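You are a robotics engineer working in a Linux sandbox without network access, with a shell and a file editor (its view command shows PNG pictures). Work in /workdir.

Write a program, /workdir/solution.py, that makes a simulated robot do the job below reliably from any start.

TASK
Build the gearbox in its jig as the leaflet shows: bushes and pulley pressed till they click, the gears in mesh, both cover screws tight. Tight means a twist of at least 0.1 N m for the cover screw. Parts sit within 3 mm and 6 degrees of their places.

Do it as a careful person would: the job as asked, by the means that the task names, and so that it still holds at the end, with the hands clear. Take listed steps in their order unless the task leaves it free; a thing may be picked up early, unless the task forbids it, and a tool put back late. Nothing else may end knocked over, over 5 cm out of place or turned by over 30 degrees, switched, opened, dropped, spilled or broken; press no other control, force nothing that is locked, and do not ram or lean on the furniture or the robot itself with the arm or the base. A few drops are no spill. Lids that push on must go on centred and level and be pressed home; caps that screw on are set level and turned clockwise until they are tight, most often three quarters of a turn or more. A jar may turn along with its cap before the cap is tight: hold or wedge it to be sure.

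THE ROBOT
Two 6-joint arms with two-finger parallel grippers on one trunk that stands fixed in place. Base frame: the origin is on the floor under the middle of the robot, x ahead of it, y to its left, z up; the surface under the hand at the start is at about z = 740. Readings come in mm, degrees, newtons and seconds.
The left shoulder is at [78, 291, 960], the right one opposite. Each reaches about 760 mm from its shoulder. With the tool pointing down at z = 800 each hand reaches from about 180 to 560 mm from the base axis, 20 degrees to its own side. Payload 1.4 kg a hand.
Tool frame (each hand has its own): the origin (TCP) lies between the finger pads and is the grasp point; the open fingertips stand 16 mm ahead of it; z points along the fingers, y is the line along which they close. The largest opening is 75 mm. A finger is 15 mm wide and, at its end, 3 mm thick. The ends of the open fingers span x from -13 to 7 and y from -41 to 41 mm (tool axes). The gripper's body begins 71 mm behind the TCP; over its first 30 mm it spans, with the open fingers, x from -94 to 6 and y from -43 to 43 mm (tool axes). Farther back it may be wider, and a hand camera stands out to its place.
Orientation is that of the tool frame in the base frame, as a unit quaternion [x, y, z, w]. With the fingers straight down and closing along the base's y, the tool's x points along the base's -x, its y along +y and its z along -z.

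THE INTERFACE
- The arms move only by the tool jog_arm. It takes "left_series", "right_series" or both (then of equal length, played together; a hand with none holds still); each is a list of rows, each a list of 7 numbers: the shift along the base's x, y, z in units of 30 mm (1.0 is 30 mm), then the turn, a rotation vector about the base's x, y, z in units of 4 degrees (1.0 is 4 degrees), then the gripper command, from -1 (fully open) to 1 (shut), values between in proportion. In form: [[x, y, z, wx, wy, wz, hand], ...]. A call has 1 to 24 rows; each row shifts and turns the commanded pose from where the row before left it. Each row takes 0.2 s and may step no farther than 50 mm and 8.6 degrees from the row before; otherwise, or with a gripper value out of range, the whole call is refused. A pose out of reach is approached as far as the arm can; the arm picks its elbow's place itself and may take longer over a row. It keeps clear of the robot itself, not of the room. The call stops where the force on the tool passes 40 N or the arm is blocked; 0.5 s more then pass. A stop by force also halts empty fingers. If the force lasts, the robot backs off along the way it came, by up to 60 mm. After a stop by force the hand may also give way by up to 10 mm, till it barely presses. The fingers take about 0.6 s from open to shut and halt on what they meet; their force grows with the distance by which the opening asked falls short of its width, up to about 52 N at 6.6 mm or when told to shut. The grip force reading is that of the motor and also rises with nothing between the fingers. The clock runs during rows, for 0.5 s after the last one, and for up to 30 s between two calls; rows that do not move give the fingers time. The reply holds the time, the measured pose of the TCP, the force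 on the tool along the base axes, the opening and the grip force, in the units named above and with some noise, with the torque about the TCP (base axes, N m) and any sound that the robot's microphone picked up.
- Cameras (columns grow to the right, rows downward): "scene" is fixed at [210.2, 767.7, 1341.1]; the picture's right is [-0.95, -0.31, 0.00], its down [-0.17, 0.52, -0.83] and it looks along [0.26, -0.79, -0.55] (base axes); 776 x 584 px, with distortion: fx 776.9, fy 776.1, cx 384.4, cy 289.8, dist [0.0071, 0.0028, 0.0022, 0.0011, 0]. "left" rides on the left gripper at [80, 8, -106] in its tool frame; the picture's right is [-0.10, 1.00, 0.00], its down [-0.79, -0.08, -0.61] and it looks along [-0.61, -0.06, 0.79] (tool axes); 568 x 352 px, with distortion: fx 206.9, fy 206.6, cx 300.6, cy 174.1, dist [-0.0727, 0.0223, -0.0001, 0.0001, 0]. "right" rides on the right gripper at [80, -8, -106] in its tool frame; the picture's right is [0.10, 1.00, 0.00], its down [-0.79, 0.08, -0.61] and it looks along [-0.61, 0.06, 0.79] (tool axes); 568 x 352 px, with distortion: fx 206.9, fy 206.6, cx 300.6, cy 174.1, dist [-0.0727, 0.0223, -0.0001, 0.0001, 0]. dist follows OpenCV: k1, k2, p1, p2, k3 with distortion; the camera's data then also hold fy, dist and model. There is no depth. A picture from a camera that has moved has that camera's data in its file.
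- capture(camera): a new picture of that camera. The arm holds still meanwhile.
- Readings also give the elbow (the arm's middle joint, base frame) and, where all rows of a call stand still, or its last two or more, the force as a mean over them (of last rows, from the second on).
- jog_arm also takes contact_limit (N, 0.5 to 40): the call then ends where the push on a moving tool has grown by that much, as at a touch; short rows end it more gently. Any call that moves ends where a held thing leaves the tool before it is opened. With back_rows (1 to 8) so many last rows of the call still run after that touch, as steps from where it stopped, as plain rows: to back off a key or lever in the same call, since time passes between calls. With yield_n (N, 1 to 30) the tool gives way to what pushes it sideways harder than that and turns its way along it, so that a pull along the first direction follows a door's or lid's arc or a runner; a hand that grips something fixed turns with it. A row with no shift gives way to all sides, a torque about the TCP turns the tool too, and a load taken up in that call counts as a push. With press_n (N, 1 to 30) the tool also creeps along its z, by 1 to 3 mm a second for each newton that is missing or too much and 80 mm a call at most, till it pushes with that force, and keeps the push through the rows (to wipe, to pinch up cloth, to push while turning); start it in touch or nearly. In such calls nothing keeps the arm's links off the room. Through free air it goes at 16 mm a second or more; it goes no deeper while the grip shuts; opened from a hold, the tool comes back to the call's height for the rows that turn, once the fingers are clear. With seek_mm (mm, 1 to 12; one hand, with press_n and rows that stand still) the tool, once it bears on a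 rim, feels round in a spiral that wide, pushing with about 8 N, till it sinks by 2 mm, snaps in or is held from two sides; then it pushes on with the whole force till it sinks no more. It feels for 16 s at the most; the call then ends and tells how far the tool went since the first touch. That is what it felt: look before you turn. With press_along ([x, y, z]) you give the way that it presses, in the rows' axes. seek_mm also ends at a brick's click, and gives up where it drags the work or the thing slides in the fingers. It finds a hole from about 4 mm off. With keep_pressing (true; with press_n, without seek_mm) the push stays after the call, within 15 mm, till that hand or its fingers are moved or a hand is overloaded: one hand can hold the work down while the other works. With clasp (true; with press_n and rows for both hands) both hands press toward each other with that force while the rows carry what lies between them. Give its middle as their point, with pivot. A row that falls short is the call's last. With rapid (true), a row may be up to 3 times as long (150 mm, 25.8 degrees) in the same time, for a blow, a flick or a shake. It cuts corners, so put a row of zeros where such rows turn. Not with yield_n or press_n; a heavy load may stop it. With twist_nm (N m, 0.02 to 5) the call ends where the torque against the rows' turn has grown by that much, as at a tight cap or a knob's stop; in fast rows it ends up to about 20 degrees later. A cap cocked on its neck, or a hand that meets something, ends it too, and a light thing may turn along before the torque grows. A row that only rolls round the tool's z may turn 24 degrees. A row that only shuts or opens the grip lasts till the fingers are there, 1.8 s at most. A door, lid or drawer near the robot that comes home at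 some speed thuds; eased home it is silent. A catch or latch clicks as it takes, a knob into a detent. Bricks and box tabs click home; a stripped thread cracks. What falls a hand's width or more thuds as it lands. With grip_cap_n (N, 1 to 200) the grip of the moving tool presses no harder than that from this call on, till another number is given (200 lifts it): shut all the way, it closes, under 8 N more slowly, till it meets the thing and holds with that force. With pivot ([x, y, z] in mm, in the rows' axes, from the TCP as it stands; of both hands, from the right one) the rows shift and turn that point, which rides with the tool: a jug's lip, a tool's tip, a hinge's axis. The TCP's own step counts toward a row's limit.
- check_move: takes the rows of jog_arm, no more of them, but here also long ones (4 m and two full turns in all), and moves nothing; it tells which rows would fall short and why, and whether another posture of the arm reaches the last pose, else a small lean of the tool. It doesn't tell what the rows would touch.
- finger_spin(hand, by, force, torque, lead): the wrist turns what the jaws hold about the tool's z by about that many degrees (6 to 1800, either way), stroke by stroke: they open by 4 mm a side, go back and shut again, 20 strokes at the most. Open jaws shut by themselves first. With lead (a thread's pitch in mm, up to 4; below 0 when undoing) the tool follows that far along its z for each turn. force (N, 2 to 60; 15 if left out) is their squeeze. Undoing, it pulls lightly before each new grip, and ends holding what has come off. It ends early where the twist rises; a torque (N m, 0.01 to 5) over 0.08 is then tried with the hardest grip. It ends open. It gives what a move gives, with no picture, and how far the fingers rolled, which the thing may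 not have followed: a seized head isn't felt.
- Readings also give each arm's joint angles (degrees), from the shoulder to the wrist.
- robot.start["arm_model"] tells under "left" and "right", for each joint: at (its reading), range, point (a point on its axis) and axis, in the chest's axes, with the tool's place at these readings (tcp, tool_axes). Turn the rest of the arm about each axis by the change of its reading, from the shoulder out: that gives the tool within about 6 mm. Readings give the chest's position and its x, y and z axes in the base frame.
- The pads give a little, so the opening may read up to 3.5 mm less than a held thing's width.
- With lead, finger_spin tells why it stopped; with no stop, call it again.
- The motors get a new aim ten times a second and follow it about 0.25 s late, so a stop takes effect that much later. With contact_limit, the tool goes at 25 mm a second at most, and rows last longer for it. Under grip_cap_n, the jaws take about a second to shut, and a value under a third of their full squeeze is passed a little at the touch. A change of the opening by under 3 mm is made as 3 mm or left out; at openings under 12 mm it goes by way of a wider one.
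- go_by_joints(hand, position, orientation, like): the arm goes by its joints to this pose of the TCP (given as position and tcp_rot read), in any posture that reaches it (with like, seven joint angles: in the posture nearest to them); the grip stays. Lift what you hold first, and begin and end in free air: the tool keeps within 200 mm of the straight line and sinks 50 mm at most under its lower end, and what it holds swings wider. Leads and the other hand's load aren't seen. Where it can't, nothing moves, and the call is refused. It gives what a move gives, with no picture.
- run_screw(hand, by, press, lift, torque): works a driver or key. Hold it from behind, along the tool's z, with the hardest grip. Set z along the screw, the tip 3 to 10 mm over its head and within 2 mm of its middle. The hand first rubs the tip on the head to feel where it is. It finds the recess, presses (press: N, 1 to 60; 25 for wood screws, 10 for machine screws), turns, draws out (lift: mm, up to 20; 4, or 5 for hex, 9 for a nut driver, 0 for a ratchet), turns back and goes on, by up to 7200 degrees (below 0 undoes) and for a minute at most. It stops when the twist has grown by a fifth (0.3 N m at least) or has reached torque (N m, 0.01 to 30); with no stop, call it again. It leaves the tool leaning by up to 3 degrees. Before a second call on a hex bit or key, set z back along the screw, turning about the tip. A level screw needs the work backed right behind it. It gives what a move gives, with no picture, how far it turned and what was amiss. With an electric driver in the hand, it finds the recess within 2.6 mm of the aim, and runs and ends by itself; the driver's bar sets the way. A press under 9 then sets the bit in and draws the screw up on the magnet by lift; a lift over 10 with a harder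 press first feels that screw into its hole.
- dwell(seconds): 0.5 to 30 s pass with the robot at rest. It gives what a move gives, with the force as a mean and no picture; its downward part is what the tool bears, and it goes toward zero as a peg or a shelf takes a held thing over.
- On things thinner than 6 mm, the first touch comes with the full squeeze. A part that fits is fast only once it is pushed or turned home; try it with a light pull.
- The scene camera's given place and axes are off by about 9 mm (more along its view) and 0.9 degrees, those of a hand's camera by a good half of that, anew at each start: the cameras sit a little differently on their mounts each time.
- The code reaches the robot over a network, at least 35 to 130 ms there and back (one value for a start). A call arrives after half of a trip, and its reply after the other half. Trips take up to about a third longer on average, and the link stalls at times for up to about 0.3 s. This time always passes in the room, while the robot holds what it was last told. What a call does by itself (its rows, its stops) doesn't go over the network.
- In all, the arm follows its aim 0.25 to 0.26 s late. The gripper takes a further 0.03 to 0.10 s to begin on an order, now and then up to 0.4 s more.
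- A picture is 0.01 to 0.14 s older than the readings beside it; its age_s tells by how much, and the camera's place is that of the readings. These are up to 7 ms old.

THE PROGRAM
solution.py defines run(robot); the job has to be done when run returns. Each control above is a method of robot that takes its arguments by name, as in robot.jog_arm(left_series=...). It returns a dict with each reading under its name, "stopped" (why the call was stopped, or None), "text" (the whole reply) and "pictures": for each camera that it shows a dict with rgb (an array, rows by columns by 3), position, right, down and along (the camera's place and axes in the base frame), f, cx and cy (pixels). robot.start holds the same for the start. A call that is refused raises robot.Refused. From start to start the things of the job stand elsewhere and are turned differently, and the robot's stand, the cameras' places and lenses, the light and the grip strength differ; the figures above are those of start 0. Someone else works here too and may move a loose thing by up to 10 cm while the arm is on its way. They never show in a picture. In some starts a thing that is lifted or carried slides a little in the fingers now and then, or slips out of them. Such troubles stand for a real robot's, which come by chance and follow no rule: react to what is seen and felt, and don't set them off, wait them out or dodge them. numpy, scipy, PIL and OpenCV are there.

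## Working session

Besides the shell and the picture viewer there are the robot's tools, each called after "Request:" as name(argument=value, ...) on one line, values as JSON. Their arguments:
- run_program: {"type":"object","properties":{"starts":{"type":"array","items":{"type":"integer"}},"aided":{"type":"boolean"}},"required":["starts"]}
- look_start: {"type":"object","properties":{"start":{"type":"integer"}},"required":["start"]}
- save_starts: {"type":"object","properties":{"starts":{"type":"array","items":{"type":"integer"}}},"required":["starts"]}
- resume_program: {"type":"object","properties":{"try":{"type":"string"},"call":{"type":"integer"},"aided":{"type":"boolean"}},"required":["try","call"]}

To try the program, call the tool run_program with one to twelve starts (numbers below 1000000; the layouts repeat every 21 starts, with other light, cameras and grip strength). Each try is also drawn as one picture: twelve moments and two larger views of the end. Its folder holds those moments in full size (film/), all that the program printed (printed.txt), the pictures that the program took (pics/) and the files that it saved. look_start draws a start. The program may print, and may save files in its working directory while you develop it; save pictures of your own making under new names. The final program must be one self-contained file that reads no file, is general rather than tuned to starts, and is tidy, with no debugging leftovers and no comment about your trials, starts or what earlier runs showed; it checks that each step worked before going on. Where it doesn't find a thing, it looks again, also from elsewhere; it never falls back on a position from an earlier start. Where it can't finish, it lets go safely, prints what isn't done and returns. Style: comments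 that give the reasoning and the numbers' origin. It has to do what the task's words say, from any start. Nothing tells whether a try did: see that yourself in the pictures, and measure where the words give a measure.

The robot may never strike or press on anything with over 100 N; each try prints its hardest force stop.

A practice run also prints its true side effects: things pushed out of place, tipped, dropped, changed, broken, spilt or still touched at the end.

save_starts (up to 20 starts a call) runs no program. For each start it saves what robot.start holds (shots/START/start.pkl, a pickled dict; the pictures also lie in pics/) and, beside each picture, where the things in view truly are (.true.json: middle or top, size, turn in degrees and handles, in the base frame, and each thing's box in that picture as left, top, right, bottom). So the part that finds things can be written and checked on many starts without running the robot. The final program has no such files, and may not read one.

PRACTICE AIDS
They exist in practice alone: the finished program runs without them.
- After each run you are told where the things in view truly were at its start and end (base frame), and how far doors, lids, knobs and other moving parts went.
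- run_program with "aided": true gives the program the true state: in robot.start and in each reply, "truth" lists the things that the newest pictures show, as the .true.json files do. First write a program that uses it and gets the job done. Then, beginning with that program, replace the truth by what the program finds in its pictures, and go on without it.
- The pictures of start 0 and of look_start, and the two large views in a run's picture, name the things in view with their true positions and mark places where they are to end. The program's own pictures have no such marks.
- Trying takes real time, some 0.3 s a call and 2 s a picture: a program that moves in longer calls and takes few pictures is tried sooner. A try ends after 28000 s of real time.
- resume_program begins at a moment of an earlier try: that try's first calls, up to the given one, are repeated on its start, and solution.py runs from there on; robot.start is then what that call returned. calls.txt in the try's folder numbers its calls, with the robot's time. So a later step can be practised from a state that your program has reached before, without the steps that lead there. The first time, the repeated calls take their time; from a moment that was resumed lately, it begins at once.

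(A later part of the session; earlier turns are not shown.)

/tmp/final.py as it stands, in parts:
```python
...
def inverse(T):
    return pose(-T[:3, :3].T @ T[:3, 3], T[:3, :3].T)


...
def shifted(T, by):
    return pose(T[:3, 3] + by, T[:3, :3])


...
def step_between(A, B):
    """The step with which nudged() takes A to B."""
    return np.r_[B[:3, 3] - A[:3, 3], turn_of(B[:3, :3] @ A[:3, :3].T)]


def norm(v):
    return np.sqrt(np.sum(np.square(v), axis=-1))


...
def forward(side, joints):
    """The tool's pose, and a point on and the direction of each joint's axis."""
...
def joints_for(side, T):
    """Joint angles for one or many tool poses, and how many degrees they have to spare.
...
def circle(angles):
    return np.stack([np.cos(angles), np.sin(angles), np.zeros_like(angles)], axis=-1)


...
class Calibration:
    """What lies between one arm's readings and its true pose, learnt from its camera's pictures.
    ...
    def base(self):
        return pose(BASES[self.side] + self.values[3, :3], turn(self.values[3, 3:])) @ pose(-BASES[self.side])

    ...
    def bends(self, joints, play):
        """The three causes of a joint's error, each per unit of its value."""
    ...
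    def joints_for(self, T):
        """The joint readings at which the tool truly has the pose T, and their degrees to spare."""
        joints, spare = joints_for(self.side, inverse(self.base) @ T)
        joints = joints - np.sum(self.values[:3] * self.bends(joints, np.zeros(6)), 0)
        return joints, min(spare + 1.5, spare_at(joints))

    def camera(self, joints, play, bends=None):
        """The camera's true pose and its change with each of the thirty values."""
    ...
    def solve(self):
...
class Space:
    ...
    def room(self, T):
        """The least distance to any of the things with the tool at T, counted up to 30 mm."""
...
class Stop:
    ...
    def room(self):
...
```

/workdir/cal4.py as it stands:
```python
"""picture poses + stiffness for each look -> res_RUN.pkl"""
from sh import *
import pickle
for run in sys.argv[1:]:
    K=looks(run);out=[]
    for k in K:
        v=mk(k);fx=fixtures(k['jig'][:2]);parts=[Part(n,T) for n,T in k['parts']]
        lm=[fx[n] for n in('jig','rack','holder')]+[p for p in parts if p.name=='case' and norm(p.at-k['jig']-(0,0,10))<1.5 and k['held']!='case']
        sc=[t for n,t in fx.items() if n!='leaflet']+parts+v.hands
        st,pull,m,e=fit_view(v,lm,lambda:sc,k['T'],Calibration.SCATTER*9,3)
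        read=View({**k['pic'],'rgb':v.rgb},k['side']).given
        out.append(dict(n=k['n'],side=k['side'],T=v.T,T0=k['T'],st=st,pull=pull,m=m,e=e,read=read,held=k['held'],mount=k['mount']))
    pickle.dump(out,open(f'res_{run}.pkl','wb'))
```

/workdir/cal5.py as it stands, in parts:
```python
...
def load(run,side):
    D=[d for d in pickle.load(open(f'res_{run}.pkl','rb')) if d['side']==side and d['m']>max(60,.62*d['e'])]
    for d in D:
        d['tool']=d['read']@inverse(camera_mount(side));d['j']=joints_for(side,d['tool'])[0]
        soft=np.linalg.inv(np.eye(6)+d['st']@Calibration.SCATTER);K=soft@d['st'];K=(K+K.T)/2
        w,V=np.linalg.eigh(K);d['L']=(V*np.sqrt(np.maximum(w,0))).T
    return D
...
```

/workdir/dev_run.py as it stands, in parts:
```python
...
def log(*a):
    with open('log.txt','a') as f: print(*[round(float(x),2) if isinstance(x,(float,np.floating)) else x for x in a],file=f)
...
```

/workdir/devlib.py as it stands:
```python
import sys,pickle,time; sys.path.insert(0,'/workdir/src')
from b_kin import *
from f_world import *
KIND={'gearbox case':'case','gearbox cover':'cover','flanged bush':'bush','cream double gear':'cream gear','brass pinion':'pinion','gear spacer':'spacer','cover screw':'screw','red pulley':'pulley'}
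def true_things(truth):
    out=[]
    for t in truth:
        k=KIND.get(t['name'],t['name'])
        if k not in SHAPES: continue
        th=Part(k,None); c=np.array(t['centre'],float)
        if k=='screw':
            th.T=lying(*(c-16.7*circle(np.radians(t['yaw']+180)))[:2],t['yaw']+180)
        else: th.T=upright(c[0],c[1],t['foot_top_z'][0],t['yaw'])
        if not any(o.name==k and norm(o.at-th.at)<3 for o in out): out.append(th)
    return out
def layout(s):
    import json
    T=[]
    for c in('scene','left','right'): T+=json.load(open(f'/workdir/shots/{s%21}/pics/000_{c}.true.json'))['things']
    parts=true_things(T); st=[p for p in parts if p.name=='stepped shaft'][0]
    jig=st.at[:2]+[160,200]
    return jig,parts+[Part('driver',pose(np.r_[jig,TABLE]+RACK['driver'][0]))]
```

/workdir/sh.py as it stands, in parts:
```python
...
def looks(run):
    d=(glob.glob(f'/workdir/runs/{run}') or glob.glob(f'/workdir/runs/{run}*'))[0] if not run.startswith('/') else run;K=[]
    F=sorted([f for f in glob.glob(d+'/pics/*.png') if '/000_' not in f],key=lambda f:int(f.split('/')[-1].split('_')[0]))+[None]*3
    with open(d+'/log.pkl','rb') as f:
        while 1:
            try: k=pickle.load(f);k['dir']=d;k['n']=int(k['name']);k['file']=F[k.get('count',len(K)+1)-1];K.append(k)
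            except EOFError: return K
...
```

```bash
cd /workdir; cat > t.py <<'E'
from cal5 import *
JIG={10:(590,-110),16:(590,-60),20:(590,-10),15:(540,40)}
for run,side in (('035_start16','right'),('035_start10','right'),('035_start15','left')):
    D=load(run,side);K=looks(run);off=K[-1]['jig']-[*JIG[int(run.split('start')[1])],740];mount=D[-1]['mount']
    print(run,off)
    rows=[]
    for d in D:
        if np.linalg.eigvalsh(d['L'].T@d['L'])[0]<.6: continue
        T=shifted(d['T'],-off)@inverse(mount);j=joints_for(side,T)[0]
        rows.append((d['j'][2],d['n'],d['j'].round().astype(int),j-d['j'],step_between(d['tool'],T)))
    rows.sort(key=lambda r:r[0])
    last=-9
    for r in rows:
        if r[0]>last+5: print(*r[1:]);last=r[0]
E
OMP_NUM_THREADS=1 python3 t.py
```

```text
035_start16 [14.5  8.   0. ]
202 [18 82 27 26 14 12] [ 0.5 -0.4  1.8  3.1 -2.5 -0.2] [-15.1  -6.3 -16.2  -3.    3.9  -1.3]
280 [15 80 32 17 27 22] [  0.5   9.4 -18.1  13.6  -2.8  -0.5] [ -5.1  -3.2 -18.5  -2.8   4.5  -1.9]
70 [27 78 37 15  5  3] [  0.4   8.4 -16.   12.2  -2.8  -0. ] [ -3.6  -5.7 -17.   -3.8   3.2  -1.6]
182 [15 72 44 12 29 23] [  0.7   6.1 -11.5   9.9  -3.   -0.6] [ -1.6   0.3 -17.5  -2.8   4.2  -1.9]
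161 [   7   66   49   75  -35 -112] [  0.8   5.8 -10.5   8.4  -2.9  -1.1] [ 0.9 -1.4  1.1 -3.4  2.5  0.6]
13 [25 58 54 37  3  0] [ 0.5  5.2 -8.9  8.1 -3.2 -0.3] [ -2.1  -5.1 -10.7  -4.3   2.8  -1.2]
479 [ 29  53  60  28  -8 -16] [ 0.4  4.5 -7.1  6.8 -3.1 -0.1] [ -0.3  -6.  -13.1  -4.2   2.5  -1.6]
5 [22 43 66 45  3  0] [ 0.7  4.1 -6.2  6.4 -3.3 -0.4] [-2.2 -4.  -8.2 -4.2  2.8 -1. ]
47 [ 29  56  72  37 -30 110] [ 0.   3.2 -5.1  5.2 -3.3  0.2] [ 2.5 -6.3 -1.5 -4.5  1.5 -0.6]
163 [ 26  49  83   5  -8 -13] [ 0.2  3.2 -4.8  5.7 -3.  -0.1] [  0.5  -7.3 -13.   -3.8   2.6  -1.9]
11 [26 41 92  4  2 -1] [ 0.5  3.1 -4.3  5.6 -3.1 -0.1] [ -0.8  -4.6 -14.3  -3.9   2.9  -1.6]
327 [ 26  46  97 -14 -17 -18] [ 0.4  2.7 -4.   5.2 -2.7  0. ] [  0.   -4.  -13.7  -3.4   2.7  -1.6]
491 [  9  40 103  37 -42 -94] [ 0.8  2.9 -4.7  5.6 -3.1 -1.2] [ 2.2 -2.4  1.6 -3.6  2.5  0. ]
396 [  5  23 111  12   0  -4] [ 1.3  2.8 -3.5  4.7 -3.2 -0.9] [-2.6  0.9 -8.6 -2.6  3.7 -1.2]
112 [ 35  30 120  -9   4   0] [-0.3  2.4 -3.2  5.2 -2.8  0.4] [  2.7 -11.2 -11.8  -4.5   2.2  -1.7]
380 [  6  24 125  -3   0  -5] [ 1.   2.6 -3.3  4.6 -3.1 -0.9] [-2.1 -1.9 -8.7 -2.6  3.6 -1.5]
337 [  7   9 136  -4  -2  -5] [ 1.2  3.1 -3.6  4.6 -3.1 -0.8] [-0.1 -1.1 -8.7 -2.5  3.8 -1.3]
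035_start10 [  5.5 -38.    0. ]
17 [21 67 37 52  0 -7] [ -0.   10.7 -19.7  15.5  -1.6   2.4] [-11.4 -12.  -12.   -4.6   5.2   1.6]
583 [12 64 44 56 41 73] [  0.4   9.3 -16.7  13.3  -2.1   1.3] [ -5.8  -3.1 -13.7  -3.2   4.5   0.9]
9 [ 25  57  49  54 -20 -58] [ -0.4   8.1 -14.   12.   -1.7   2.7] [ -5.1 -12.7 -10.9  -5.    5.5   1.6]
412 [11 65 54 18 18 19] [  0.2   9.3 -17.2  15.   -1.6   1.9] [ -2.3  -3.9 -22.1  -3.6   6.    0.6]
170 [23 60 59 29  0 -5] [ -0.3   6.7 -11.8  11.4  -1.5   2.6] [ -2.4 -11.2 -14.   -4.8   4.8   1.3]
1162 [23 50 64 29  0 -5] [ -0.2   6.8 -11.   10.8  -1.4   2.6] [ -1.   -9.4 -17.5  -5.    5.    1.2]
296 [23 51 69 23  0 -5] [-0.3  5.9 -9.8 10.2 -1.5  2.6] [ -0.2 -10.6 -16.   -4.9   4.8   1. ]
451 [17 43 77 24 -2 -8] [ 0.1  6.  -9.2  9.7 -1.7  2.3] [ -1.6  -5.9 -16.9  -4.5   5.5   1.1]
571 [ 49  52  82  11 -27 -44] [-1.3  4.6 -6.9  8.1 -1.   3.9] [  7.5 -17.2 -17.1  -7.4   2.9   1.1]
498 [18 37 92  5 -3 -8] [-0.1  5.2 -7.9  9.2 -1.6  2.3] [  1.5  -7.2 -19.4  -4.7   5.6   0.5]
13 [23 36 99 -1 -3 -7] [-0.5  4.7 -6.8  8.3 -1.2  2.7] [  2.3  -9.5 -20.2  -4.9   5.    0.7]
333 [ -3  24 106  19   3   1] [ 1.4  4.5 -5.5  7.1 -2.2  1.1] [ -3.9   3.4 -12.8  -2.3   6.1   1.3]
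1136 [ 15  32 115  -3   0  -6] [ 0.   4.4 -6.4  8.2 -1.6  2.2] [ -0.3  -6.5 -15.1  -4.1   5.4   1. ]
318 [ -3  25 121   4   2   0] [ 1.3  4.2 -5.5  7.3 -2.2  1.1] [ -3.3   1.8 -12.2  -2.2   6.1   1.2]
366 [ 19  21 126   2   0  -7] [-0.4  4.5 -5.4  7.  -1.5  2.6] [ -0.3  -9.4 -13.3  -4.3   5.    1.2]
282 [ -3   9 132   3   3   0] [ 1.6  4.6 -4.5  5.6 -2.3  1. ] [ -2.1   3.1 -14.7  -2.3   5.9   1.2]
035_start15 [-10.5   2.5   0. ]
331 [-44  69  37  44  -1   2] [ -1.3  -7.1  14.  -11.4   1.7  -1.4] [-5.  -6.4  6.3 -1.6 -4.7 -1.6]
102 [-20  68  43  56 -38 -63] [ -0.7  -8.7  16.6 -13.5   0.6  -1.1] [-3.7 -3.8  5.1 -1.4 -6.2 -1.4]
641 [-22  60  48  58   7  20] [ -1.   -7.2  13.  -10.6   0.5  -1.3] [-3.9 -5.1  4.7 -1.  -4.6 -2.1]
307 [-29  53  55  47   9  19] [-0.9 -5.7  9.8 -8.7  0.6 -1.5] [-2.9 -4.5  7.9 -1.1 -4.4 -1.9]
311 [-29  55  61  40   9  19] [-0.9 -5.2  9.2 -8.7  0.8 -1.4] [-3.  -4.7  8.  -1.1 -4.5 -1.8]
1058 [-25  50  67  39   2   6] [-1.  -5.1  8.6 -8.3  0.8 -1.4] [-2.7 -5.2  8.7 -0.8 -4.9 -1.9]
223 [-54  51  72  26   1   6] [-1.9 -2.5  5.  -6.9  2.1 -1. ] [ -5.7 -11.2   6.   -2.2  -4.4  -1.6]
155 [-27  54  77  20  -2   0] [-1.1 -4.2  7.5 -8.1  1.  -1.4] [-2.8 -5.8  9.8 -0.8 -5.  -1.8]
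151 [-45  49  85  16   0   3] [-1.9 -3.1  5.8 -7.4  2.1 -0.9] [-5.6 -9.3  7.8 -1.8 -4.9 -1.5]
299 [-13  47  90  18   1   4] [-0.5 -4.4  7.3 -8.   0.4 -1.7] [-1.8 -1.9  9.6 -0.1 -5.1 -1.8]
715 [ -1  52  95  53 -26  60] [-0.2 -4.1  7.1 -8.7 -0.4 -2.1] [-4.5 -1.2 -2.6 -1.1 -6.5 -1.9]
507 [-22  33 113 -17   1   4] [-1.  -3.7  5.4 -6.5  1.2 -1.9] [-6.  -1.6 17.2  0.3 -5.2 -1.1]
435 [ -1  34 123 -17  -1   1] [-0.3 -3.6  5.9 -7.4  0.2 -1.7] [-3.8 -0.6 14.5  1.2 -5.2 -1.5]
```

```bash
cd /workdir; cat > cal6.py <<'E'
"""does a joint-made shift (one damped Newton step) explain the far residuals?"""
from cal5 import *
JIG={0:(540,40),12:(540,40),15:(540,40),1:(590,-10),2:(590,-10),20:(590,-10),3:(540,90),4:(490,90),5:(490,-10),6:(490,40),19:(490,40),7:(590,-60),16:(590,-60),18:(590,-60),8:(490,-60),17:(490,-60),9:(540,-10),11:(540,-10),10:(590,-110),13:(540,-60),14:(540,-110)}
def jac(side,j):
    T,p,a=forward(side,j);return np.c_[np.cross(a,T[:3,3]-p)/1000,a].T
def fit2(D,side,lam,mode,off):
    c=Calibration(side);spread=np.r_[c.SPREAD.ravel(),15,15,15];usual=np.r_[c.USUAL.ravel(),0,0,0]
    if mode!='none': usual[18:21]=off;spread[18:21]=3
    for d in D:
        c.load=(np.array([0,0,20.]),MASSES.get(d['held'],0)) ;d['b']=c.bends(d['j'],np.zeros(6))
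        J=jac(side,d['j']);d['P']=np.degrees(J.T@np.linalg.inv(J@J.T+lam**2*np.eye(6)))[:,:3]/1000
    def res(x):
        c.values=x[:30].reshape(5,6);out=[];base=c.base;mount=c.mount
        for d in D:
            j=d['j']+np.sum(c.values[:3]*d['b'],0)
            if mode=='one': j=j+d['P']@x[30:]
            elif mode!='none':
                goal=shifted(forward(side,j)[0],x[30:])
                for _ in range(mode):
                    J=jac(side,j);e=step_between(forward(side,j)[0],goal);e=np.r_[e[:3]/1000,np.radians(e[3:])]
                    j=j+np.degrees(J.T@np.linalg.solve(J@J.T+lam**2*np.eye(6),e))
            out.append(step_between(base@forward(side,j)[0]@mount,d['T']))
        return out
    f=lambda x:np.r_[np.concatenate([d['L']@r for d,r in zip(D,res(x))]),(x-usual)/spread]
    x=least_squares(f,usual,x_scale=spread,max_nfev=5).x
    return x,res(x)
if __name__=='__main__':
  for arg in sys.argv[1:]:
    run,side=arg.split(':');D=load(run,side);off=looks(run)[-1]['jig']-[*JIG[int(run.split('start')[1])%21],740]
    D=[d for i,d in enumerate(D) if d['j'][2]<45 or i%3==0]
    for mode,lam in (('none',0),('one',.003),('one',.012),('one',.025),(2,.02),(2,.05)):
        x,R=fit2(D,side,lam,mode,off);chi=np.array([norm(d['L']@r) for d,r in zip(D,R)]);far=np.array([d['j'][2]<45 for d in D])
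        print(arg,mode,lam,'rms near %.1f far %.1f'%(np.sqrt(np.mean(chi[~far]**2)),np.sqrt(np.mean(chi[far]**2))),'off',x[:6],'base',x[18:21]-off,x[21:24],'s',x[30:],flush=True)
E
export OMP_NUM_THREADS=1; (timeout 500 python3 cal6.py 035_start16:right 035_start20:right > d0.txt & timeout 500 python3 cal6.py 035_start10:right 035_start15:left > d1.txt; wait); cat d0.txt d1.txt
```

```text
035_start16:right none 0 rms near 5.2 far 7.3 off [ 0.5  3.1 -1.9  3.8 -2.9 -1.3] base [8.3 1.  1.5] [ 0.2 -1.5  0.2] s [0. 0. 0.]
035_start16:right one 0.003 rms near 3.5 far 5.0 off [ 0.6  1.  -0.1  3.4 -2.9 -1.3] base [-0.1  0.5  2.2] [ 0.  -1.3  0.2] s [14.4  1.4 -3.8]
035_start16:right one 0.012 rms near 3.4 far 5.0 off [ 0.6 -0.1  0.7  3.5 -2.9 -1.4] base [-0.6  2.1 -2.6] [-0.  -1.2  0.2] s [16.9  0.2 -1.8]
035_start16:right one 0.025 rms near 3.5 far 5.3 off [ 0.6 -0.6  1.2  3.5 -2.9 -1.4] base [-0.6  3.8 -0.5] [-0.1 -1.1  0.2] s [18.5 -1.  -4.6]
035_start16:right 2 0.02 rms near 3.5 far 5.1 off [ 0.6  0.2  0.2  3.7 -2.8 -1.4] base [-2.2  4.2 -8.6] [-0.  -1.2  0.2] s [17.1 -2.6  4. ]
035_start16:right 2 0.05 rms near 3.4 far 5.5 off [ 0.6 -0.6  1.   3.5 -2.8 -1.4] base [ 0.3  4.6 -1. ] [-0.1 -1.   0.2] s [17.  -1.7 -4.4]
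035_start20:right none 0 rms near 3.3 far 5.5 off [ 0.   1.  -1.  -2.4 -0.3  0.2] base [-15.  -1.   2.] [ 0.  -0.7  0. ] s [0. 0. 0.]
035_start20:right one 0.003 rms near 2.8 far 4.8 off [ 0.   0.1 -0.3 -2.5 -0.3  0.2] base [-3.9 -6.  -8.1] [-0.  -0.6  0. ] s [-8.6  5.3  9.6]
035_start20:right one 0.012 rms near 2.8 far 4.8 off [ 0.  -0.3 -0.2 -2.5 -0.2  0.2] base [-19.4   0.4  10. ] [-0.1 -0.5  0. ] s [  7.2  -0.8 -10. ]
035_start20:right one 0.025 rms near 2.8 far 4.8 off [ 0.  -0.5 -0.  -2.5 -0.3  0.2] base [-17.9  -1.7   9. ] [-0.1 -0.5  0. ] s [ 6.4  1.4 -9.4]
035_start20:right 2 0.02 rms near 2.9 far 4.9 off [ 0.  -0.  -0.3 -2.5 -0.3  0.2] base [-19.6   1.    9.3] [-0.  -0.6  0. ] s [ 6.8 -1.6 -9.2]
035_start20:right 2 0.05 rms near 2.8 far 4.8 off [ 0.  -0.5  0.  -2.5 -0.3  0.2] base [-17.2  -1.6   8.4] [-0.1 -0.5  0. ] s [ 5.6  1.2 -8.8]
035_start10:right none 0 rms near 4.9 far 6.9 off [ 0.1 -0.  -1.4  7.3 -1.5  1.3] base [18.6  3.9 -6.4] [ 0.  -0.9  0. ] s [0. 0. 0.]
035_start10:right one 0.003 rms near 3.3 far 3.6 off [ 0.2 -0.1 -0.   6.2 -1.5  1.2] base [-0.3 -0.7  3.8] [-0.1 -0.8  0.1] s [24.5  6.5 -8.3]
035_start10:right one 0.012 rms near 3.3 far 3.6 off [ 0.2 -0.2  0.   6.3 -1.5  1.2] base [ 0.1 -0.6  3.6] [-0.1 -0.7  0.1] s [24.4  6.5 -8.2]
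035_start10:right one 0.025 rms near 3.4 far 3.7 off [ 0.2 -0.3  0.1  6.3 -1.5  1.2] base [ 1.9 -0.1  3.1] [-0.1 -0.7  0.1] s [23.3  6.3 -8.2]
035_start10:right 2 0.02 rms near 3.7 far 3.9 off [ 0.2 -0.6 -0.4  6.5 -1.5  1.2] base [-2.7 -1.   6.6] [-0.1 -0.6  0.1] s [ 25.6   5.9 -14.4]
035_start10:right 2 0.05 rms near 3.3 far 3.6 off [ 0.2 -0.8  0.2  6.3 -1.5  1.2] base [ 2.3 -1.1  3.9] [-0.2 -0.4  0.1] s [ 22.8   6.9 -10.7]
035_start15:left none 0 rms near 2.7 far 7.7 off [ 0.4  1.  -0.8 -4.7 -0.4 -1.8] base [-23.5  -1.8   0.6] [-0.2 -1.7  0.1] s [0. 0. 0.]
035_start15:left one 0.003 rms near 2.5 far 7.3 off [ 0.3  0.8 -0.2 -5.  -0.4 -1.8] base [-8.2 -3.7  2. ] [-0.2 -1.6  0.1] s [-13.6   1.3  -1.3]
035_start15:left one 0.012 rms near 2.5 far 7.3 off [ 0.3  0.8 -0.2 -5.  -0.4 -1.8] base [-6.  -4.3  2.4] [-0.2 -1.6  0.1] s [-15.8   2.   -1.8]
035_start15:left one 0.025 rms near 2.6 far 7.0 off [ 0.4  0.8 -0.4 -4.9 -0.3 -1.9] base [-23.6   6.9  -3.7] [-0.2 -1.5  0.1] s [ 1.3 -9.4  4.5]
035_start15:left 2 0.02 rms near 2.6 far 7.6 off [ 0.3  1.  -0.7 -4.7 -0.4 -1.8] base [ 4.1 -3.   1.1] [-0.2 -1.7  0.1] s [-27.5   1.2   0.4]
035_start15:left 2 0.05 rms near 2.6 far 7.1 off [ 0.4  0.8 -0.4 -4.9 -0.4 -1.9] base [-21.8   7.   -5.5] [-0.2 -1.6  0.1] s [-0.5 -9.5  6.5]
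```

```bash
cd /workdir
export OMP_NUM_THREADS=1; (python3 cal4.py 035_start11 035_start13 035_start17 035_start2 & python3 cal4.py 035_start3 035_start8 035_start9 037_start101; wait) 2>&1 | tail -3
cat > cal7.py <<'E'
from cal6 import *
import glob
def robust_fit(D,side):
    U=[d for d in D if d['j'][2]>55];U=U[:8]+U[8::2]
    x,R=fit(D,side,U);chi={id(d):norm(d['L']@r) for d,r in zip(D,R)}
    return fit(D,side,[d for d in U if chi[id(d)]<6])
rows=[]
for f in sorted(glob.glob('res_*.pkl'))[int(sys.argv[1])::2]:
    run=f[4:-4];off=looks(run)[-1]['jig']-[*JIG[int(run.split('start')[1])%21],740]
    for side in SIDES:
        D=load(run,side);x,R=robust_fit(D,side)
        pts=sorted((round(d['j'][2]),round(float(r[:3]@circle(np.radians(d['j'][0]))),1)) for d,r in zip(D,R) if d['j'][2]<46 and norm(d['L'][:,:3]@circle(np.radians(d['j'][0])))>1)
        by={}
        for e,r in pts: by.setdefault(e//3*3+1,[]).append(r)
        print('%5.1f'%x[0,3],'%5.1f'%x[0,4],run[4:],side[0],'s',(x[3,:3]-off).round(),' '.join('%d:%.1f'%(e,np.median(v)) for e,v in by.items()),flush=True)
E
(timeout 450 python3 cal7.py 0 > d0.txt & timeout 450 python3 cal7.py 1 > d1.txt; wait); cat d0.txt d1.txt | sort -n
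```

```text
 -4.9  -0.3 start15 l s [-22.  -2.   1.] 37:-2.4 43:-1.5 46:-1.9
 -3.2   1.3 start8 r s [-10.  -3.   3.] 37:-1.5 43:-0.5 46:-0.6
 -2.6  -0.3 start101 r s [-11.  -0.   0.] 37:-0.2 40:0.0
 -2.6  -0.5 start17 r s [-10.  -0.  -1.] 37:-0.5 43:-0.4
 -2.4  -0.2 start20 r s [-11.  -0.  -0.] 22:-5.0 25:-4.2 28:-4.0 40:-1.9 43:-1.8 46:-0.7
 -2.4  -0.7 start7 l s [-9.  2.  2.] 34:-0.8 37:-3.5 40:-3.8 43:-0.9
 -2.1   0.5 start11 r s [-7.  0.  1.] 31:0.0 34:-0.7 37:0.0 40:-0.1
 -1.2   0.2 start11 l s [-6.  1.  0.] 37:-0.1 40:-0.6 43:-0.1 46:-0.6
 -1.2  -0.1 start20 l s [-3. -1. -1.] 34:0.0 37:-0.1 43:0.5 46:-0.1
 -1.2  -0.3 start13 l s [-2.  3.  1.] 40:-0.3 43:0.1 46:0.1
 -0.5  -1.4 start2 r s [-0.  3. -1.] 37:-0.8 40:-1.0 43:0.0 46:-0.3
 -0.1   1.1 start2 l s [ 2. -2. -1.] 28:-0.3 40:-0.1 43:-0.4 46:0.4
  0.3  -1.2 start3 r s [ 3. -1. -1.] 34:-0.2 40:0.0
  0.7  -0.4 start7 r s [ 4.  4. -2.] 31:-0.6 34:-0.9 40:0.6 43:0.5 46:0.6
  0.8   0.6 start9 l s [ 6. -2. -1.] 31:-1.4 37:-0.6 43:-0.3 46:0.4
  0.9  -0.4 start17 l s [ 6. -2. -0.] 31:-1.6 40:-0.1 43:-0.7
  1.2  -0.6 start101 l s [ 5. -1. -1.] 40:-0.4 43:-0.5
  1.5  -0.5 start3 l s [ 8. -2. -1.] 40:-0.8 43:-0.8 46:-0.9
  1.7  -1.1 start15 r s [11.  1. -3.] 37:-1.1 40:-0.8 43:-0.6 46:-1.0
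  2.0   2.1 start8 l s [ 7. -2. -2.] 37:-1.2 40:0.6 43:0.1 46:-0.4
  2.3   1.1 start100 l s [12.  0. -2.] 34:-2.0 37:-1.9 40:-1.8 43:-0.3 46:-1.0
  2.3   1.3 start16 l s [ 9. -1.  0.] 34:-2.4 37:-1.0 40:-1.8
  2.6  -0.6 start10 l s [12.  1. -2.] 40:-1.9 43:-1.8 46:-0.7
  3.0  -3.9 start13 r s [11.  5. -5.] 37:0.6 40:-0.8 43:-1.5
  3.4   1.4 start9 r s [15. -2. -3.] 34:-3.8 37:-2.5 40:-1.3
  3.6  -2.8 start16 r s [15.  2. -4.] 28:-12.6 31:-8.7 34:-6.5 37:-4.1 40:-2.6 43:-2.2 46:-1.2
  3.7  -2.8 start100 r s [14.  1. -2.] 31:-6.4 34:-5.5 40:-1.9 43:-1.8 46:-0.4
  6.5  -1.6 start10 r s [24.  5. -7.] 37:-9.8 40:-7.6 43:-5.5 46:-5.0
```

```bash
cd /workdir; cat > cal8.py <<'E'
"""global comparison of shortfall shapes"""
from cal6 import *
import glob
def span(b): return np.sqrt(UPPER_ARM**2+FOREARM**2+2*UPPER_ARM*FOREARM*np.cos(b))
def short(j,off4,model):
    b=np.radians(j[2])-FOREARM_BEND;a=np.radians(j[1])+b/2;sw=np.radians(j[0]);u=np.array([np.cos(sw)*np.sin(a),np.sin(sw)*np.sin(a),np.cos(a)])
    s=(3.9*off4+model[-1])*u[0];g=UPPER_ARM*FOREARM*np.sin(b)/span(b)
    if model[0]=='none': return 0*u
    if model[0]=='one': return u*(span(b-s*g/(g*g+model[1]**2))-span(b)-s)
    if model[0]=='sq': return -u*(model[1] if s>0 else model[2])*64.5*s*s*np.cos(b)/(g*g+model[3]**2)
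def solve(D,side,model):
    c=Calibration(side)
    for it in range(6):
        N=np.diag(c.SPREAD.ravel()**-2.);w=N@(c.USUAL-c.values).ravel();cost=((c.USUAL-c.values).ravel()**2)@np.diag(N);chis=[]
        for d in D:
            E,S=c.camera(d['j'],None,d['b']);m=step_between(shifted(E,short(d['j'],c.values[0,3],model)),d['T']);q=m@d['K']@m
            wt=1 if it<2 else 1/(1+q/20);cost+=20*np.log1p(q/20);chis.append(q)
            N=N+wt*S.T@d['K']@S;w=w+wt*S.T@d['K']@m
        c.values=c.values+np.linalg.solve(N,w).reshape(5,6)
    return cost,np.sqrt(chis),c
ARMS=['035_start15:left','035_start8:right','035_start17:right','035_start20:right','035_start7:left','035_start10:left','035_start9:right','035_start16:right','037_start100:right','035_start10:right']
def prep(a):
    run,side=a.split(':');D=load(run,side);D=[d for i,d in enumerate(D) if d['j'][2]<50 or i%3==0 or i<8];c=Calibration(side)
    for d in D: c.load=(np.array([0,0,20.]),MASSES.get(d['held'],0));d['b']=c.bends(d['j'],np.zeros(6));d['K']=d['L'].T@d['L']
    return D,side
if __name__=='__main__':
    P=[prep(a) for a in ARMS]
    for model in eval(sys.argv[1]):
        cs=[solve(D,side,model)[0] for D,side in P];print(model,np.round(cs).astype(int),round(sum(cs)),flush=True)
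E
export OMP_NUM_THREADS=1; (timeout 550 python3 cal8.py "[('none',0),('one',5,1),('one',15,1),('one',25,1),('one',15,0),('one',15,2.5)]" > d0.txt & timeout 550 python3 cal8.py "[('sq',1,1,10,1),('sq',1,.5,10,1),('sq',1.2,.5,20,1),('sq',1.5,.7,30,1),('sq',.8,.4,10,1),('sq',1.2,.8,20,1)]" > d1.txt; wait); cat d0.txt d1.txt
```

```text
('none', 0) [ 443  227  224  569  130  141  384 1277  535 1134] 5065
('one', 5, 1) [373 222 226 520 127 146 351 869 378 671] 3884
('one', 15, 1) [372 222 223 516 128 149 353 879 382 673] 3896
('one', 25, 1) [421 231 227 673 132 154 357 912 391 681] 4181
('one', 15, 0) [369 222 224 491 128 146 351 902 387 671] 3893
('one', 15, 2.5) [378 224 224 547 129 153 357 862 381 683] 3939
('sq', 1, 1, 10, 1) [372 222 226 512 127 144 351 877 381 673] 3884
('sq', 1, 0.5, 10, 1) [383 222 223 458 128 144 351 877 381 673] 3840
('sq', 1.2, 0.5, 20, 1) [387 223 223 484 129 145 351 883 382 672] 3879
('sq', 1.5, 0.7, 30, 1) [377 222 223 492 128 147 351 908 388 682] 3920
('sq', 0.8, 0.4, 10, 1) [393 223 223 472 129 143 352 919 395 696] 3944
('sq', 1.2, 0.8, 20, 1) [369 222 224 449 128 145 351 883 382 672] 3825
```

```bash
cd /workdir; python3 - <<'E'
import glob,re
rows=[]
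for d in sorted(glob.glob('runs/03[1357]_*')):
    try: t=open(d+'/log.txt').read()
    except: continue
    for blk in re.split(r'\n(?======)',t):
        m=re.match(r'===== bush (\w) y(-?\d+) p(-?\d+) .*?least([\d.]+) -> \w y(-?\d+) p(-?\d+) at\[(.*?)\] room([\d.]+) least([\d.]+)',blk)
        if not m or 'try 0' not in blk: continue
        ih=re.findall(r'in hand bush ([\d.]+) .*? tilt (\d+) .*?err \[(.*?)\]',blk)
        down=re.findall(r'down ([-\d.]+)',blk)
        rows.append((int(m[6]),d[5:].replace('start',''),m[1],'L'+m[9],'try%d'%len(re.findall(r'\ntry ',blk)),'tilt'+'/'.join(i[1] for i in ih[:1]+ih[-1:]),'e%.1f'%sum(float(x)**2 for x in ih[-1][2].split()[:2])**.5,'dn'+','.join(down),'pr%d'%len(re.findall(r'\npress ',blk)),'FAIL' if 'FAILED' in blk or 'LOST' in blk else ''))
rows.sort()
from collections import Counter
print(Counter(r[0] for r in rows))
for r in rows:
    if r[4]!='try1' or r[8] not in('pr1','pr2') or r[9] or float(r[6][1:])>1.3 or int(r[5].split('/')[-1])>1: print(*r)
E
cat dry.py | head -60
```

```text
Counter({35: 27, 25: 25, 40: 12, 30: 11, 45: 9, 20: 8, 50: 5, -5: 1, 0: 1})
-5 033_17 r L1.0 try1 tilt1/1 e0.4 dn1.7 pr5 
0 035_9 r L2.3 try1 tilt1/14 e0.9 dn3.2 pr2 
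20 031_8 r L0.2 try1 tilt1/1 e0.3 dn1.6 pr4 
20 031_8 r L0.3 try1 tilt0/0 e0.6 dn1.6 pr5 
20 033_8 r L0.2 try2 tilt1/1 e0.7 dn1.8 pr6 FAIL
20 033_8 r L0.3 try2 tilt1/1 e0.6 dn1.8 pr5 
20 035_13 r L0.3 try1 tilt0/0 e0.4 dn1.0 pr3 
20 035_8 r L0.2 try1 tilt1/1 e0.5 dn0.4 pr0 
20 035_8 r L0.3 try1 tilt1/1 e0.6 dn1.8 pr5 
25 031_10 r L0.3 try1 tilt0/1 e1.6 dn0.6 pr1 
25 033_13 r L0.2 try2 tilt0/0 e0.0 dn2.3 pr1 
25 033_8 r L0.2 try1 tilt0/1 e1.7 dn0.6 pr1 
25 035_10 r L0.3 try4 tilt0/0 e1.4 dn2.2 pr1 
25 035_10 r L0.4 try1 tilt0/0 e2.1 dn-0.0 pr1 
30 035_15 l L0.3 try2 tilt0/1 e1.4 dn1.9 pr2 
35 031_19 l L0.2 try2 tilt0/1 e0.4 dn1.1 pr1 
35 033_13 r L0.2 try2 tilt1/0 e1.3 dn2.1 pr1 
35 033_15 l L0.3 try1 tilt1/0 e0.6 dn0.6 pr0 
35 033_20 l L0.5 try1 tilt0/0 e0.4 dn0.4 pr0 
35 033_3 l L0.2 try2 tilt0/0 e0.3 dn2.0 pr1 
35 033_3 l L0.2 try4 tilt1/1 e1.4 dn1.9 pr1 
35 035_15 l L0.3 try2 tilt1/1 e0.5 dn1.9 pr1 
35 035_3 l L0.2 try1 tilt2/2 e0.2 dn1.2 pr1 
40 033_16 r L0.2 try2 tilt1/0 e2.0 dn1.7 pr1 
40 033_2 r L0.3 try2 tilt1/1 e0.3 dn2.7 pr1 
40 033_9 r L0.2 try2 tilt1/1 e0.4 dn1.4 pr1 
40 035_16 r L0.2 try1 tilt1/2 e0.7 dn0.5 pr0 
45 035_10 r L0.2 try1 tilt1/1 e2.5 dn3.7 pr6 FAIL
45 037_100 r L0.2 try2 tilt87/87 e2.8 dn3.9 pr2 
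45 037_100 r L0.2 try4 tilt4/3 e2.1 dn1.5 pr2 
50 035_16 r L0.3 try4 tilt3/2 e1.8 dn0.9 pr1 
"""dry.py seed0 seed1 [real|rand]: kinematic dry run of the job (no pictures); real = the 21 layouts, rand = random layouts"""
import sys,time;sys.path.insert(0,'/workdir/src')
from dev_run import *
from devlib import layout
class Bot:
    class Refused(Exception): pass
    def __init__(s):
        s.T={k:forward(k,np.array([15. if k=='left' else -15,0,95,72,0,0]))[0] for k in SIDES};s.o=dict(left=75,right=75);s.t=0;s.n=0;s.start=s.rep();s.width=9.2;s.short=0
    def rep(s,txt=''):
        r=dict(stopped=None,text=txt)
        for k in SIDES: r.update({k+'_position':s.T[k][:3,3],k+'_tcp_rot':Rotation.from_matrix(s.T[k][:3,:3]).as_quat(),k+'_opening':s.o[k],k+'_force':[0,0,0],k+'_ft_torque':[0,0,0]})
        return r
    def jog_arm(s,**k):
        side='left' if 'left_series' in k else 'right';rows=np.array(k[side+'_series']);assert len(rows)<=24;s.t+=.2*len(rows)+.6;s.n+=1
        for r in rows:
            T=nudged(s.T[side],r[:6]*[30,30,30,4,4,4])
            if joints_for(side,T)[1]<-.3: s.short+=1;return s.rep('out of reach')
            s.T[side]=T
        s.o[side]=max(37.5*(1-rows[-1,6]),s.width if rows[-1,6]==1 else 0);return s.rep('heard: snap')
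class Dry(Job):
    truth=lambda s,p:''
    describe=Dev.describe
    def tell(s,*a):
        if a[0]=='=====': s.out.append('%s %s%s'%(a[1][:3],a[2][0],a[2].split()[2][1:])+('!%s'%a[2].split('room')[1][:3] if float(a[2].split('room')[1].split()[0])<3 else ''))
        elif a[0] in('FAILED','LOST'): s.out.append('<<%s>>'%a[1])
        elif a[0] in('entry','back out'): s.out[-1]+='^' if a[0]=='entry' else '~'
        elif a[0]=='early': s.out.append('EARLY' if a[3] else 'NOEARLY')
        elif a[0]=='strokes': s.out.append('[%s%d/%d]'%(a[2][0],a[3],a[4][0]-a[4][1]))
        elif a[0]=='===== rake': s.out.append('RAKE %s %d'%(a[1],norm(a[2])))
        if s.verbose: print(*a)
    def look(s,arm): arm.place(arm.calibration.tool(arm.joints,arm.play));return True
    def locate(s,*a): pass
    def check_hold(s,arm): pass
    def confirm(s,*a): pass
    def measure(s,part,view,e): part.T=e;return 1,0
    def survey(s): pass
    def take(s,part,stop): s.robot.width=stop.grip.width;super().take(part,stop);s.robot.width=9.2 if 0 else stop.grip.width
    def run_down(s,screw,seat):
        screw.T=seat;arm,at,yaws=s.reach_for(screw,True);s.robot.width=9.2
        s.stroke(arm,[at(3,yaws[0])]+[at(3,y) for y in yaws],0,.1);arm.line(at(20,yaws[0]),30)
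    def tighten(s,screw,seat):
        arm,at,yaws=s.reach_for(screw,False)
        s.stroke(arm,[at(.3,yaws[0])]+[at(0,y) for y in yaws],0,.1);arm.line(at(12,yaws[0]),30)
    def persist(s,work,*a):
        try: return work(*a)
        except Failed as t:
            s.tell('FAILED','%s @%s'%(t,[tuple((p.centre-s.jig)[:2].round().astype(int).tolist()) for p in s.loose(a[0].name)]));raise
Arm.DRAG=Arm.DRAG*0;Arm.push=lambda *a,**k:0;Arm.bias=lambda s,j:0*j
def setup(seed,mode):
    g=np.random.default_rng(seed);j=Dry(Bot());j.out=[''];j.verbose=0
    jig,parts=layout(seed%21);j.fixtures=fx=fixtures(jig)
    for p in parts:
        if p.name=='screw':
            c=p.centre
            for _ in range(50):
                y=g.uniform(0,360);p.T=lying(*(c-16.7*circle(np.radians(y)))[:2],y)
                if min(gap_to(apply(p.T,p.skin),o).min() for o in [*parts,*fx.values()] if o is not p and o.name not in('bench','leaflet'))>3: break
    if mode=='rand':
        pool={}
        for n in range(21):
```

```bash
cd /workdir; cp -r src src_bak_037; cat ed.py; sed -n 60,100p dry.py; grep -n "joints_for(\|spare_at(" src/*.py | grep -v "calibration.joints_for" | cut -c1-170; grep -n "def circle" -A4 src/a_base.py; grep -n "def shifted" -A5 src/a_base.py; grep -n "def lying" -A8 src/*.py; grep -n "class Part" -A22 src/*.py | cut -d: -f2- | cut -c1-190
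```

```text
def sub(f,a,b,n=1):
    p='/workdir/src/'+f+'.py';s=open(p).read();assert s.count(a)==n,(f,a[:60],s.count(a));open(p,'w').write(s.replace(a,b))
def between(f,a,z,b):
    p='/workdir/src/'+f+'.py';s=open(p).read();i=s.index(a);j=s.index(z,i) if z else len(s);open(p,'w').write(s[:i]+b+s[j:])
        for n in range(21):
            jg,ps=layout(n)
            for p in ps: pool.setdefault(p.name if p.name in('case','cover') else 'x' if p.name!='driver' else 'd',[]).append((p.centre[:2]-jg,heading(p.T[:3,0])))
        done=[p for p in parts if p.name in RACK]
        for p in sorted(parts,key=lambda p:-p.reach):
            if p.name in RACK: continue
            while 1:
                P=pool.get(p.name,pool['x']);c,y=P[g.integers(len(P))];c=c+jig+g.normal(0,12,2);y=y+g.normal(0,8) if p.reach>60 else g.uniform(0,360)
                p.T=lying(*(c-16.7*circle(np.radians(y))[:2]),y) if p.name=='screw' else upright(*c,TABLE,y);sk=apply(p.T,p.skin)
                if min(norm(c-b[:2]) for b in BASES.values())<690 and c[0]>283 and sk[:,0].min()>jig[0]-238 and c[0]<jig[0]+132 and c[1]>jig[1]-290 and min(gap_to(sk,o).min() for o in done)>15 and min(gap_to(sk,fx[k]).min() for k in('jig','rack','holder','other kit'))>8: break
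            done.append(p)
    j.parts=parts
    x=max([g.uniform(115,165)]+[(apply(p.T,p.skin)[:,0].max()-jig[0]+15) for p in parts if -250<p.at[1]-jig[1]<190])
    fx['leaflet']=Thing('leaflet',[sheet(-1,-215,215)],upright(jig[0]+x,jig[1]-25,TABLE,0))
    for arm in j.arms.values():
        c=arm.calibration;c.values[0]+=g.normal(0,1,6)*[.4,.6,.6,2.5,1.5,2];c.values[3,:3]+=g.normal(0,1,3)*[3,2.5,4]+[3.5*c.values[0,3],0,0];c.values[4,:3]+=g.normal(0,1,3)*[3,3.5,5];arm.note(j.robot.start)
    return j
if __name__=='__main__':
  for seed in range(int(sys.argv[1]),int(sys.argv[2])):
    j=setup(seed,sys.argv[3]);j.verbose=len(sys.argv)>4;t=time.process_time()
    import io,contextlib
    with contextlib.redirect_stdout(sys.stdout if j.verbose else io.StringIO()): j.build()
    print(seed,'L%d'%(seed%21),'OK' if len(j.built)==15 else 'FAIL','|'.join(j.out),'t%.0f short%d cpu%.0f'%(j.robot.t,j.robot.short,time.process_time()-t),flush=True)
src/b_kin.py:35:def joints_for(side, T):
src/b_kin.py:60:def spare_at(joints):
src/g_arm.py:56:    def joints_for(self, T):
src/g_arm.py:58:        joints, spare = joints_for(self.side, inverse(self.base) @ T)
src/g_arm.py:60:        return joints, min(spare + 1.5, spare_at(joints))
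src/g_arm.py:130:        joints = joints_for(self.side, self.read)[0]
src/g_arm.py:201:        lead = joints_for(self.side, self.command)[0] - last - self.bias(last) - self.bend(last, bearing)
src/g_arm.py:215:                    self.command = forward(self.side, joints_for(self.side, self.command)[0] - wanted + self.droop)[0]
src/g_arm.py:237:        start, bend = joints_for(self.side, self.command)[0], self.bend(self.joints, force, at)
src/h_cell.py:24:        joints = forward(self.arm.side, joints_for(self.arm.side, T)[0])[1]
src/h_cell.py:67:                    and all(spare_at(joints) > 0 and self.room(tool(joints)) > need for joints, need in zip(along(checks), needs)):
src/h_cell.py:215:            joints, spare = joints_for(arm.side, inverse(arm.calibration.base) @ T)
src/j_plan.py:108:    joints, spare = joints_for(arm.side, inverse(arm.calibration.base) @ both)
61:def shifted(T, by):
62-    return pose(T[:3, 3] + by, T[:3, :3])
63-
64-
65-def nudged(T, step):
66-    """T after a shift step[:3] and a turn step[3:] about its own origin, both in base axes."""
src/f_world.py:131:def lying(x, y, yaw):
src/f_world.py-132-    """A screw's pose on the bench, its tip at x, y. It rests on tip and head, so it rises by 5 degrees."""
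src/f_world.py-133-    return pose((x, y, TABLE + 2.2), turn((0, 0, yaw)) @ turn((0, 85, 0)))
src/f_world.py-134-
src/f_world.py-135-
src/f_world.py-136-class Part(Thing):
src/f_world.py-137-    """A loose part of the kit."""
src/f_world.py-138-
src/f_world.py-139-    def __init__(self, name, T):
136:class Part(Thing):
src/f_world.py-137-    """A loose part of the kit."""
src/f_world.py-138-

src/f_world.py-140-        super().__init__(name, SHAPES[name](), T)
 6 if self.reach > 20 else 4)
src/f_world.py-142-        self.oblong = name in ("case", "cover", "screw")
src/f_world.py-143-        self.lift = RACK[name][1] + 13 if name in RACK else 20      # how far it must rise to be free
src/f_world.py-144-        self.attempts = []                                          # the arm and the tool's pose of each grasp that led nowhere
src/f_world.py-145-
src/f_world.py-146-    @property

src/f_world.py-148-        return apply(self.T, self.middle)
```

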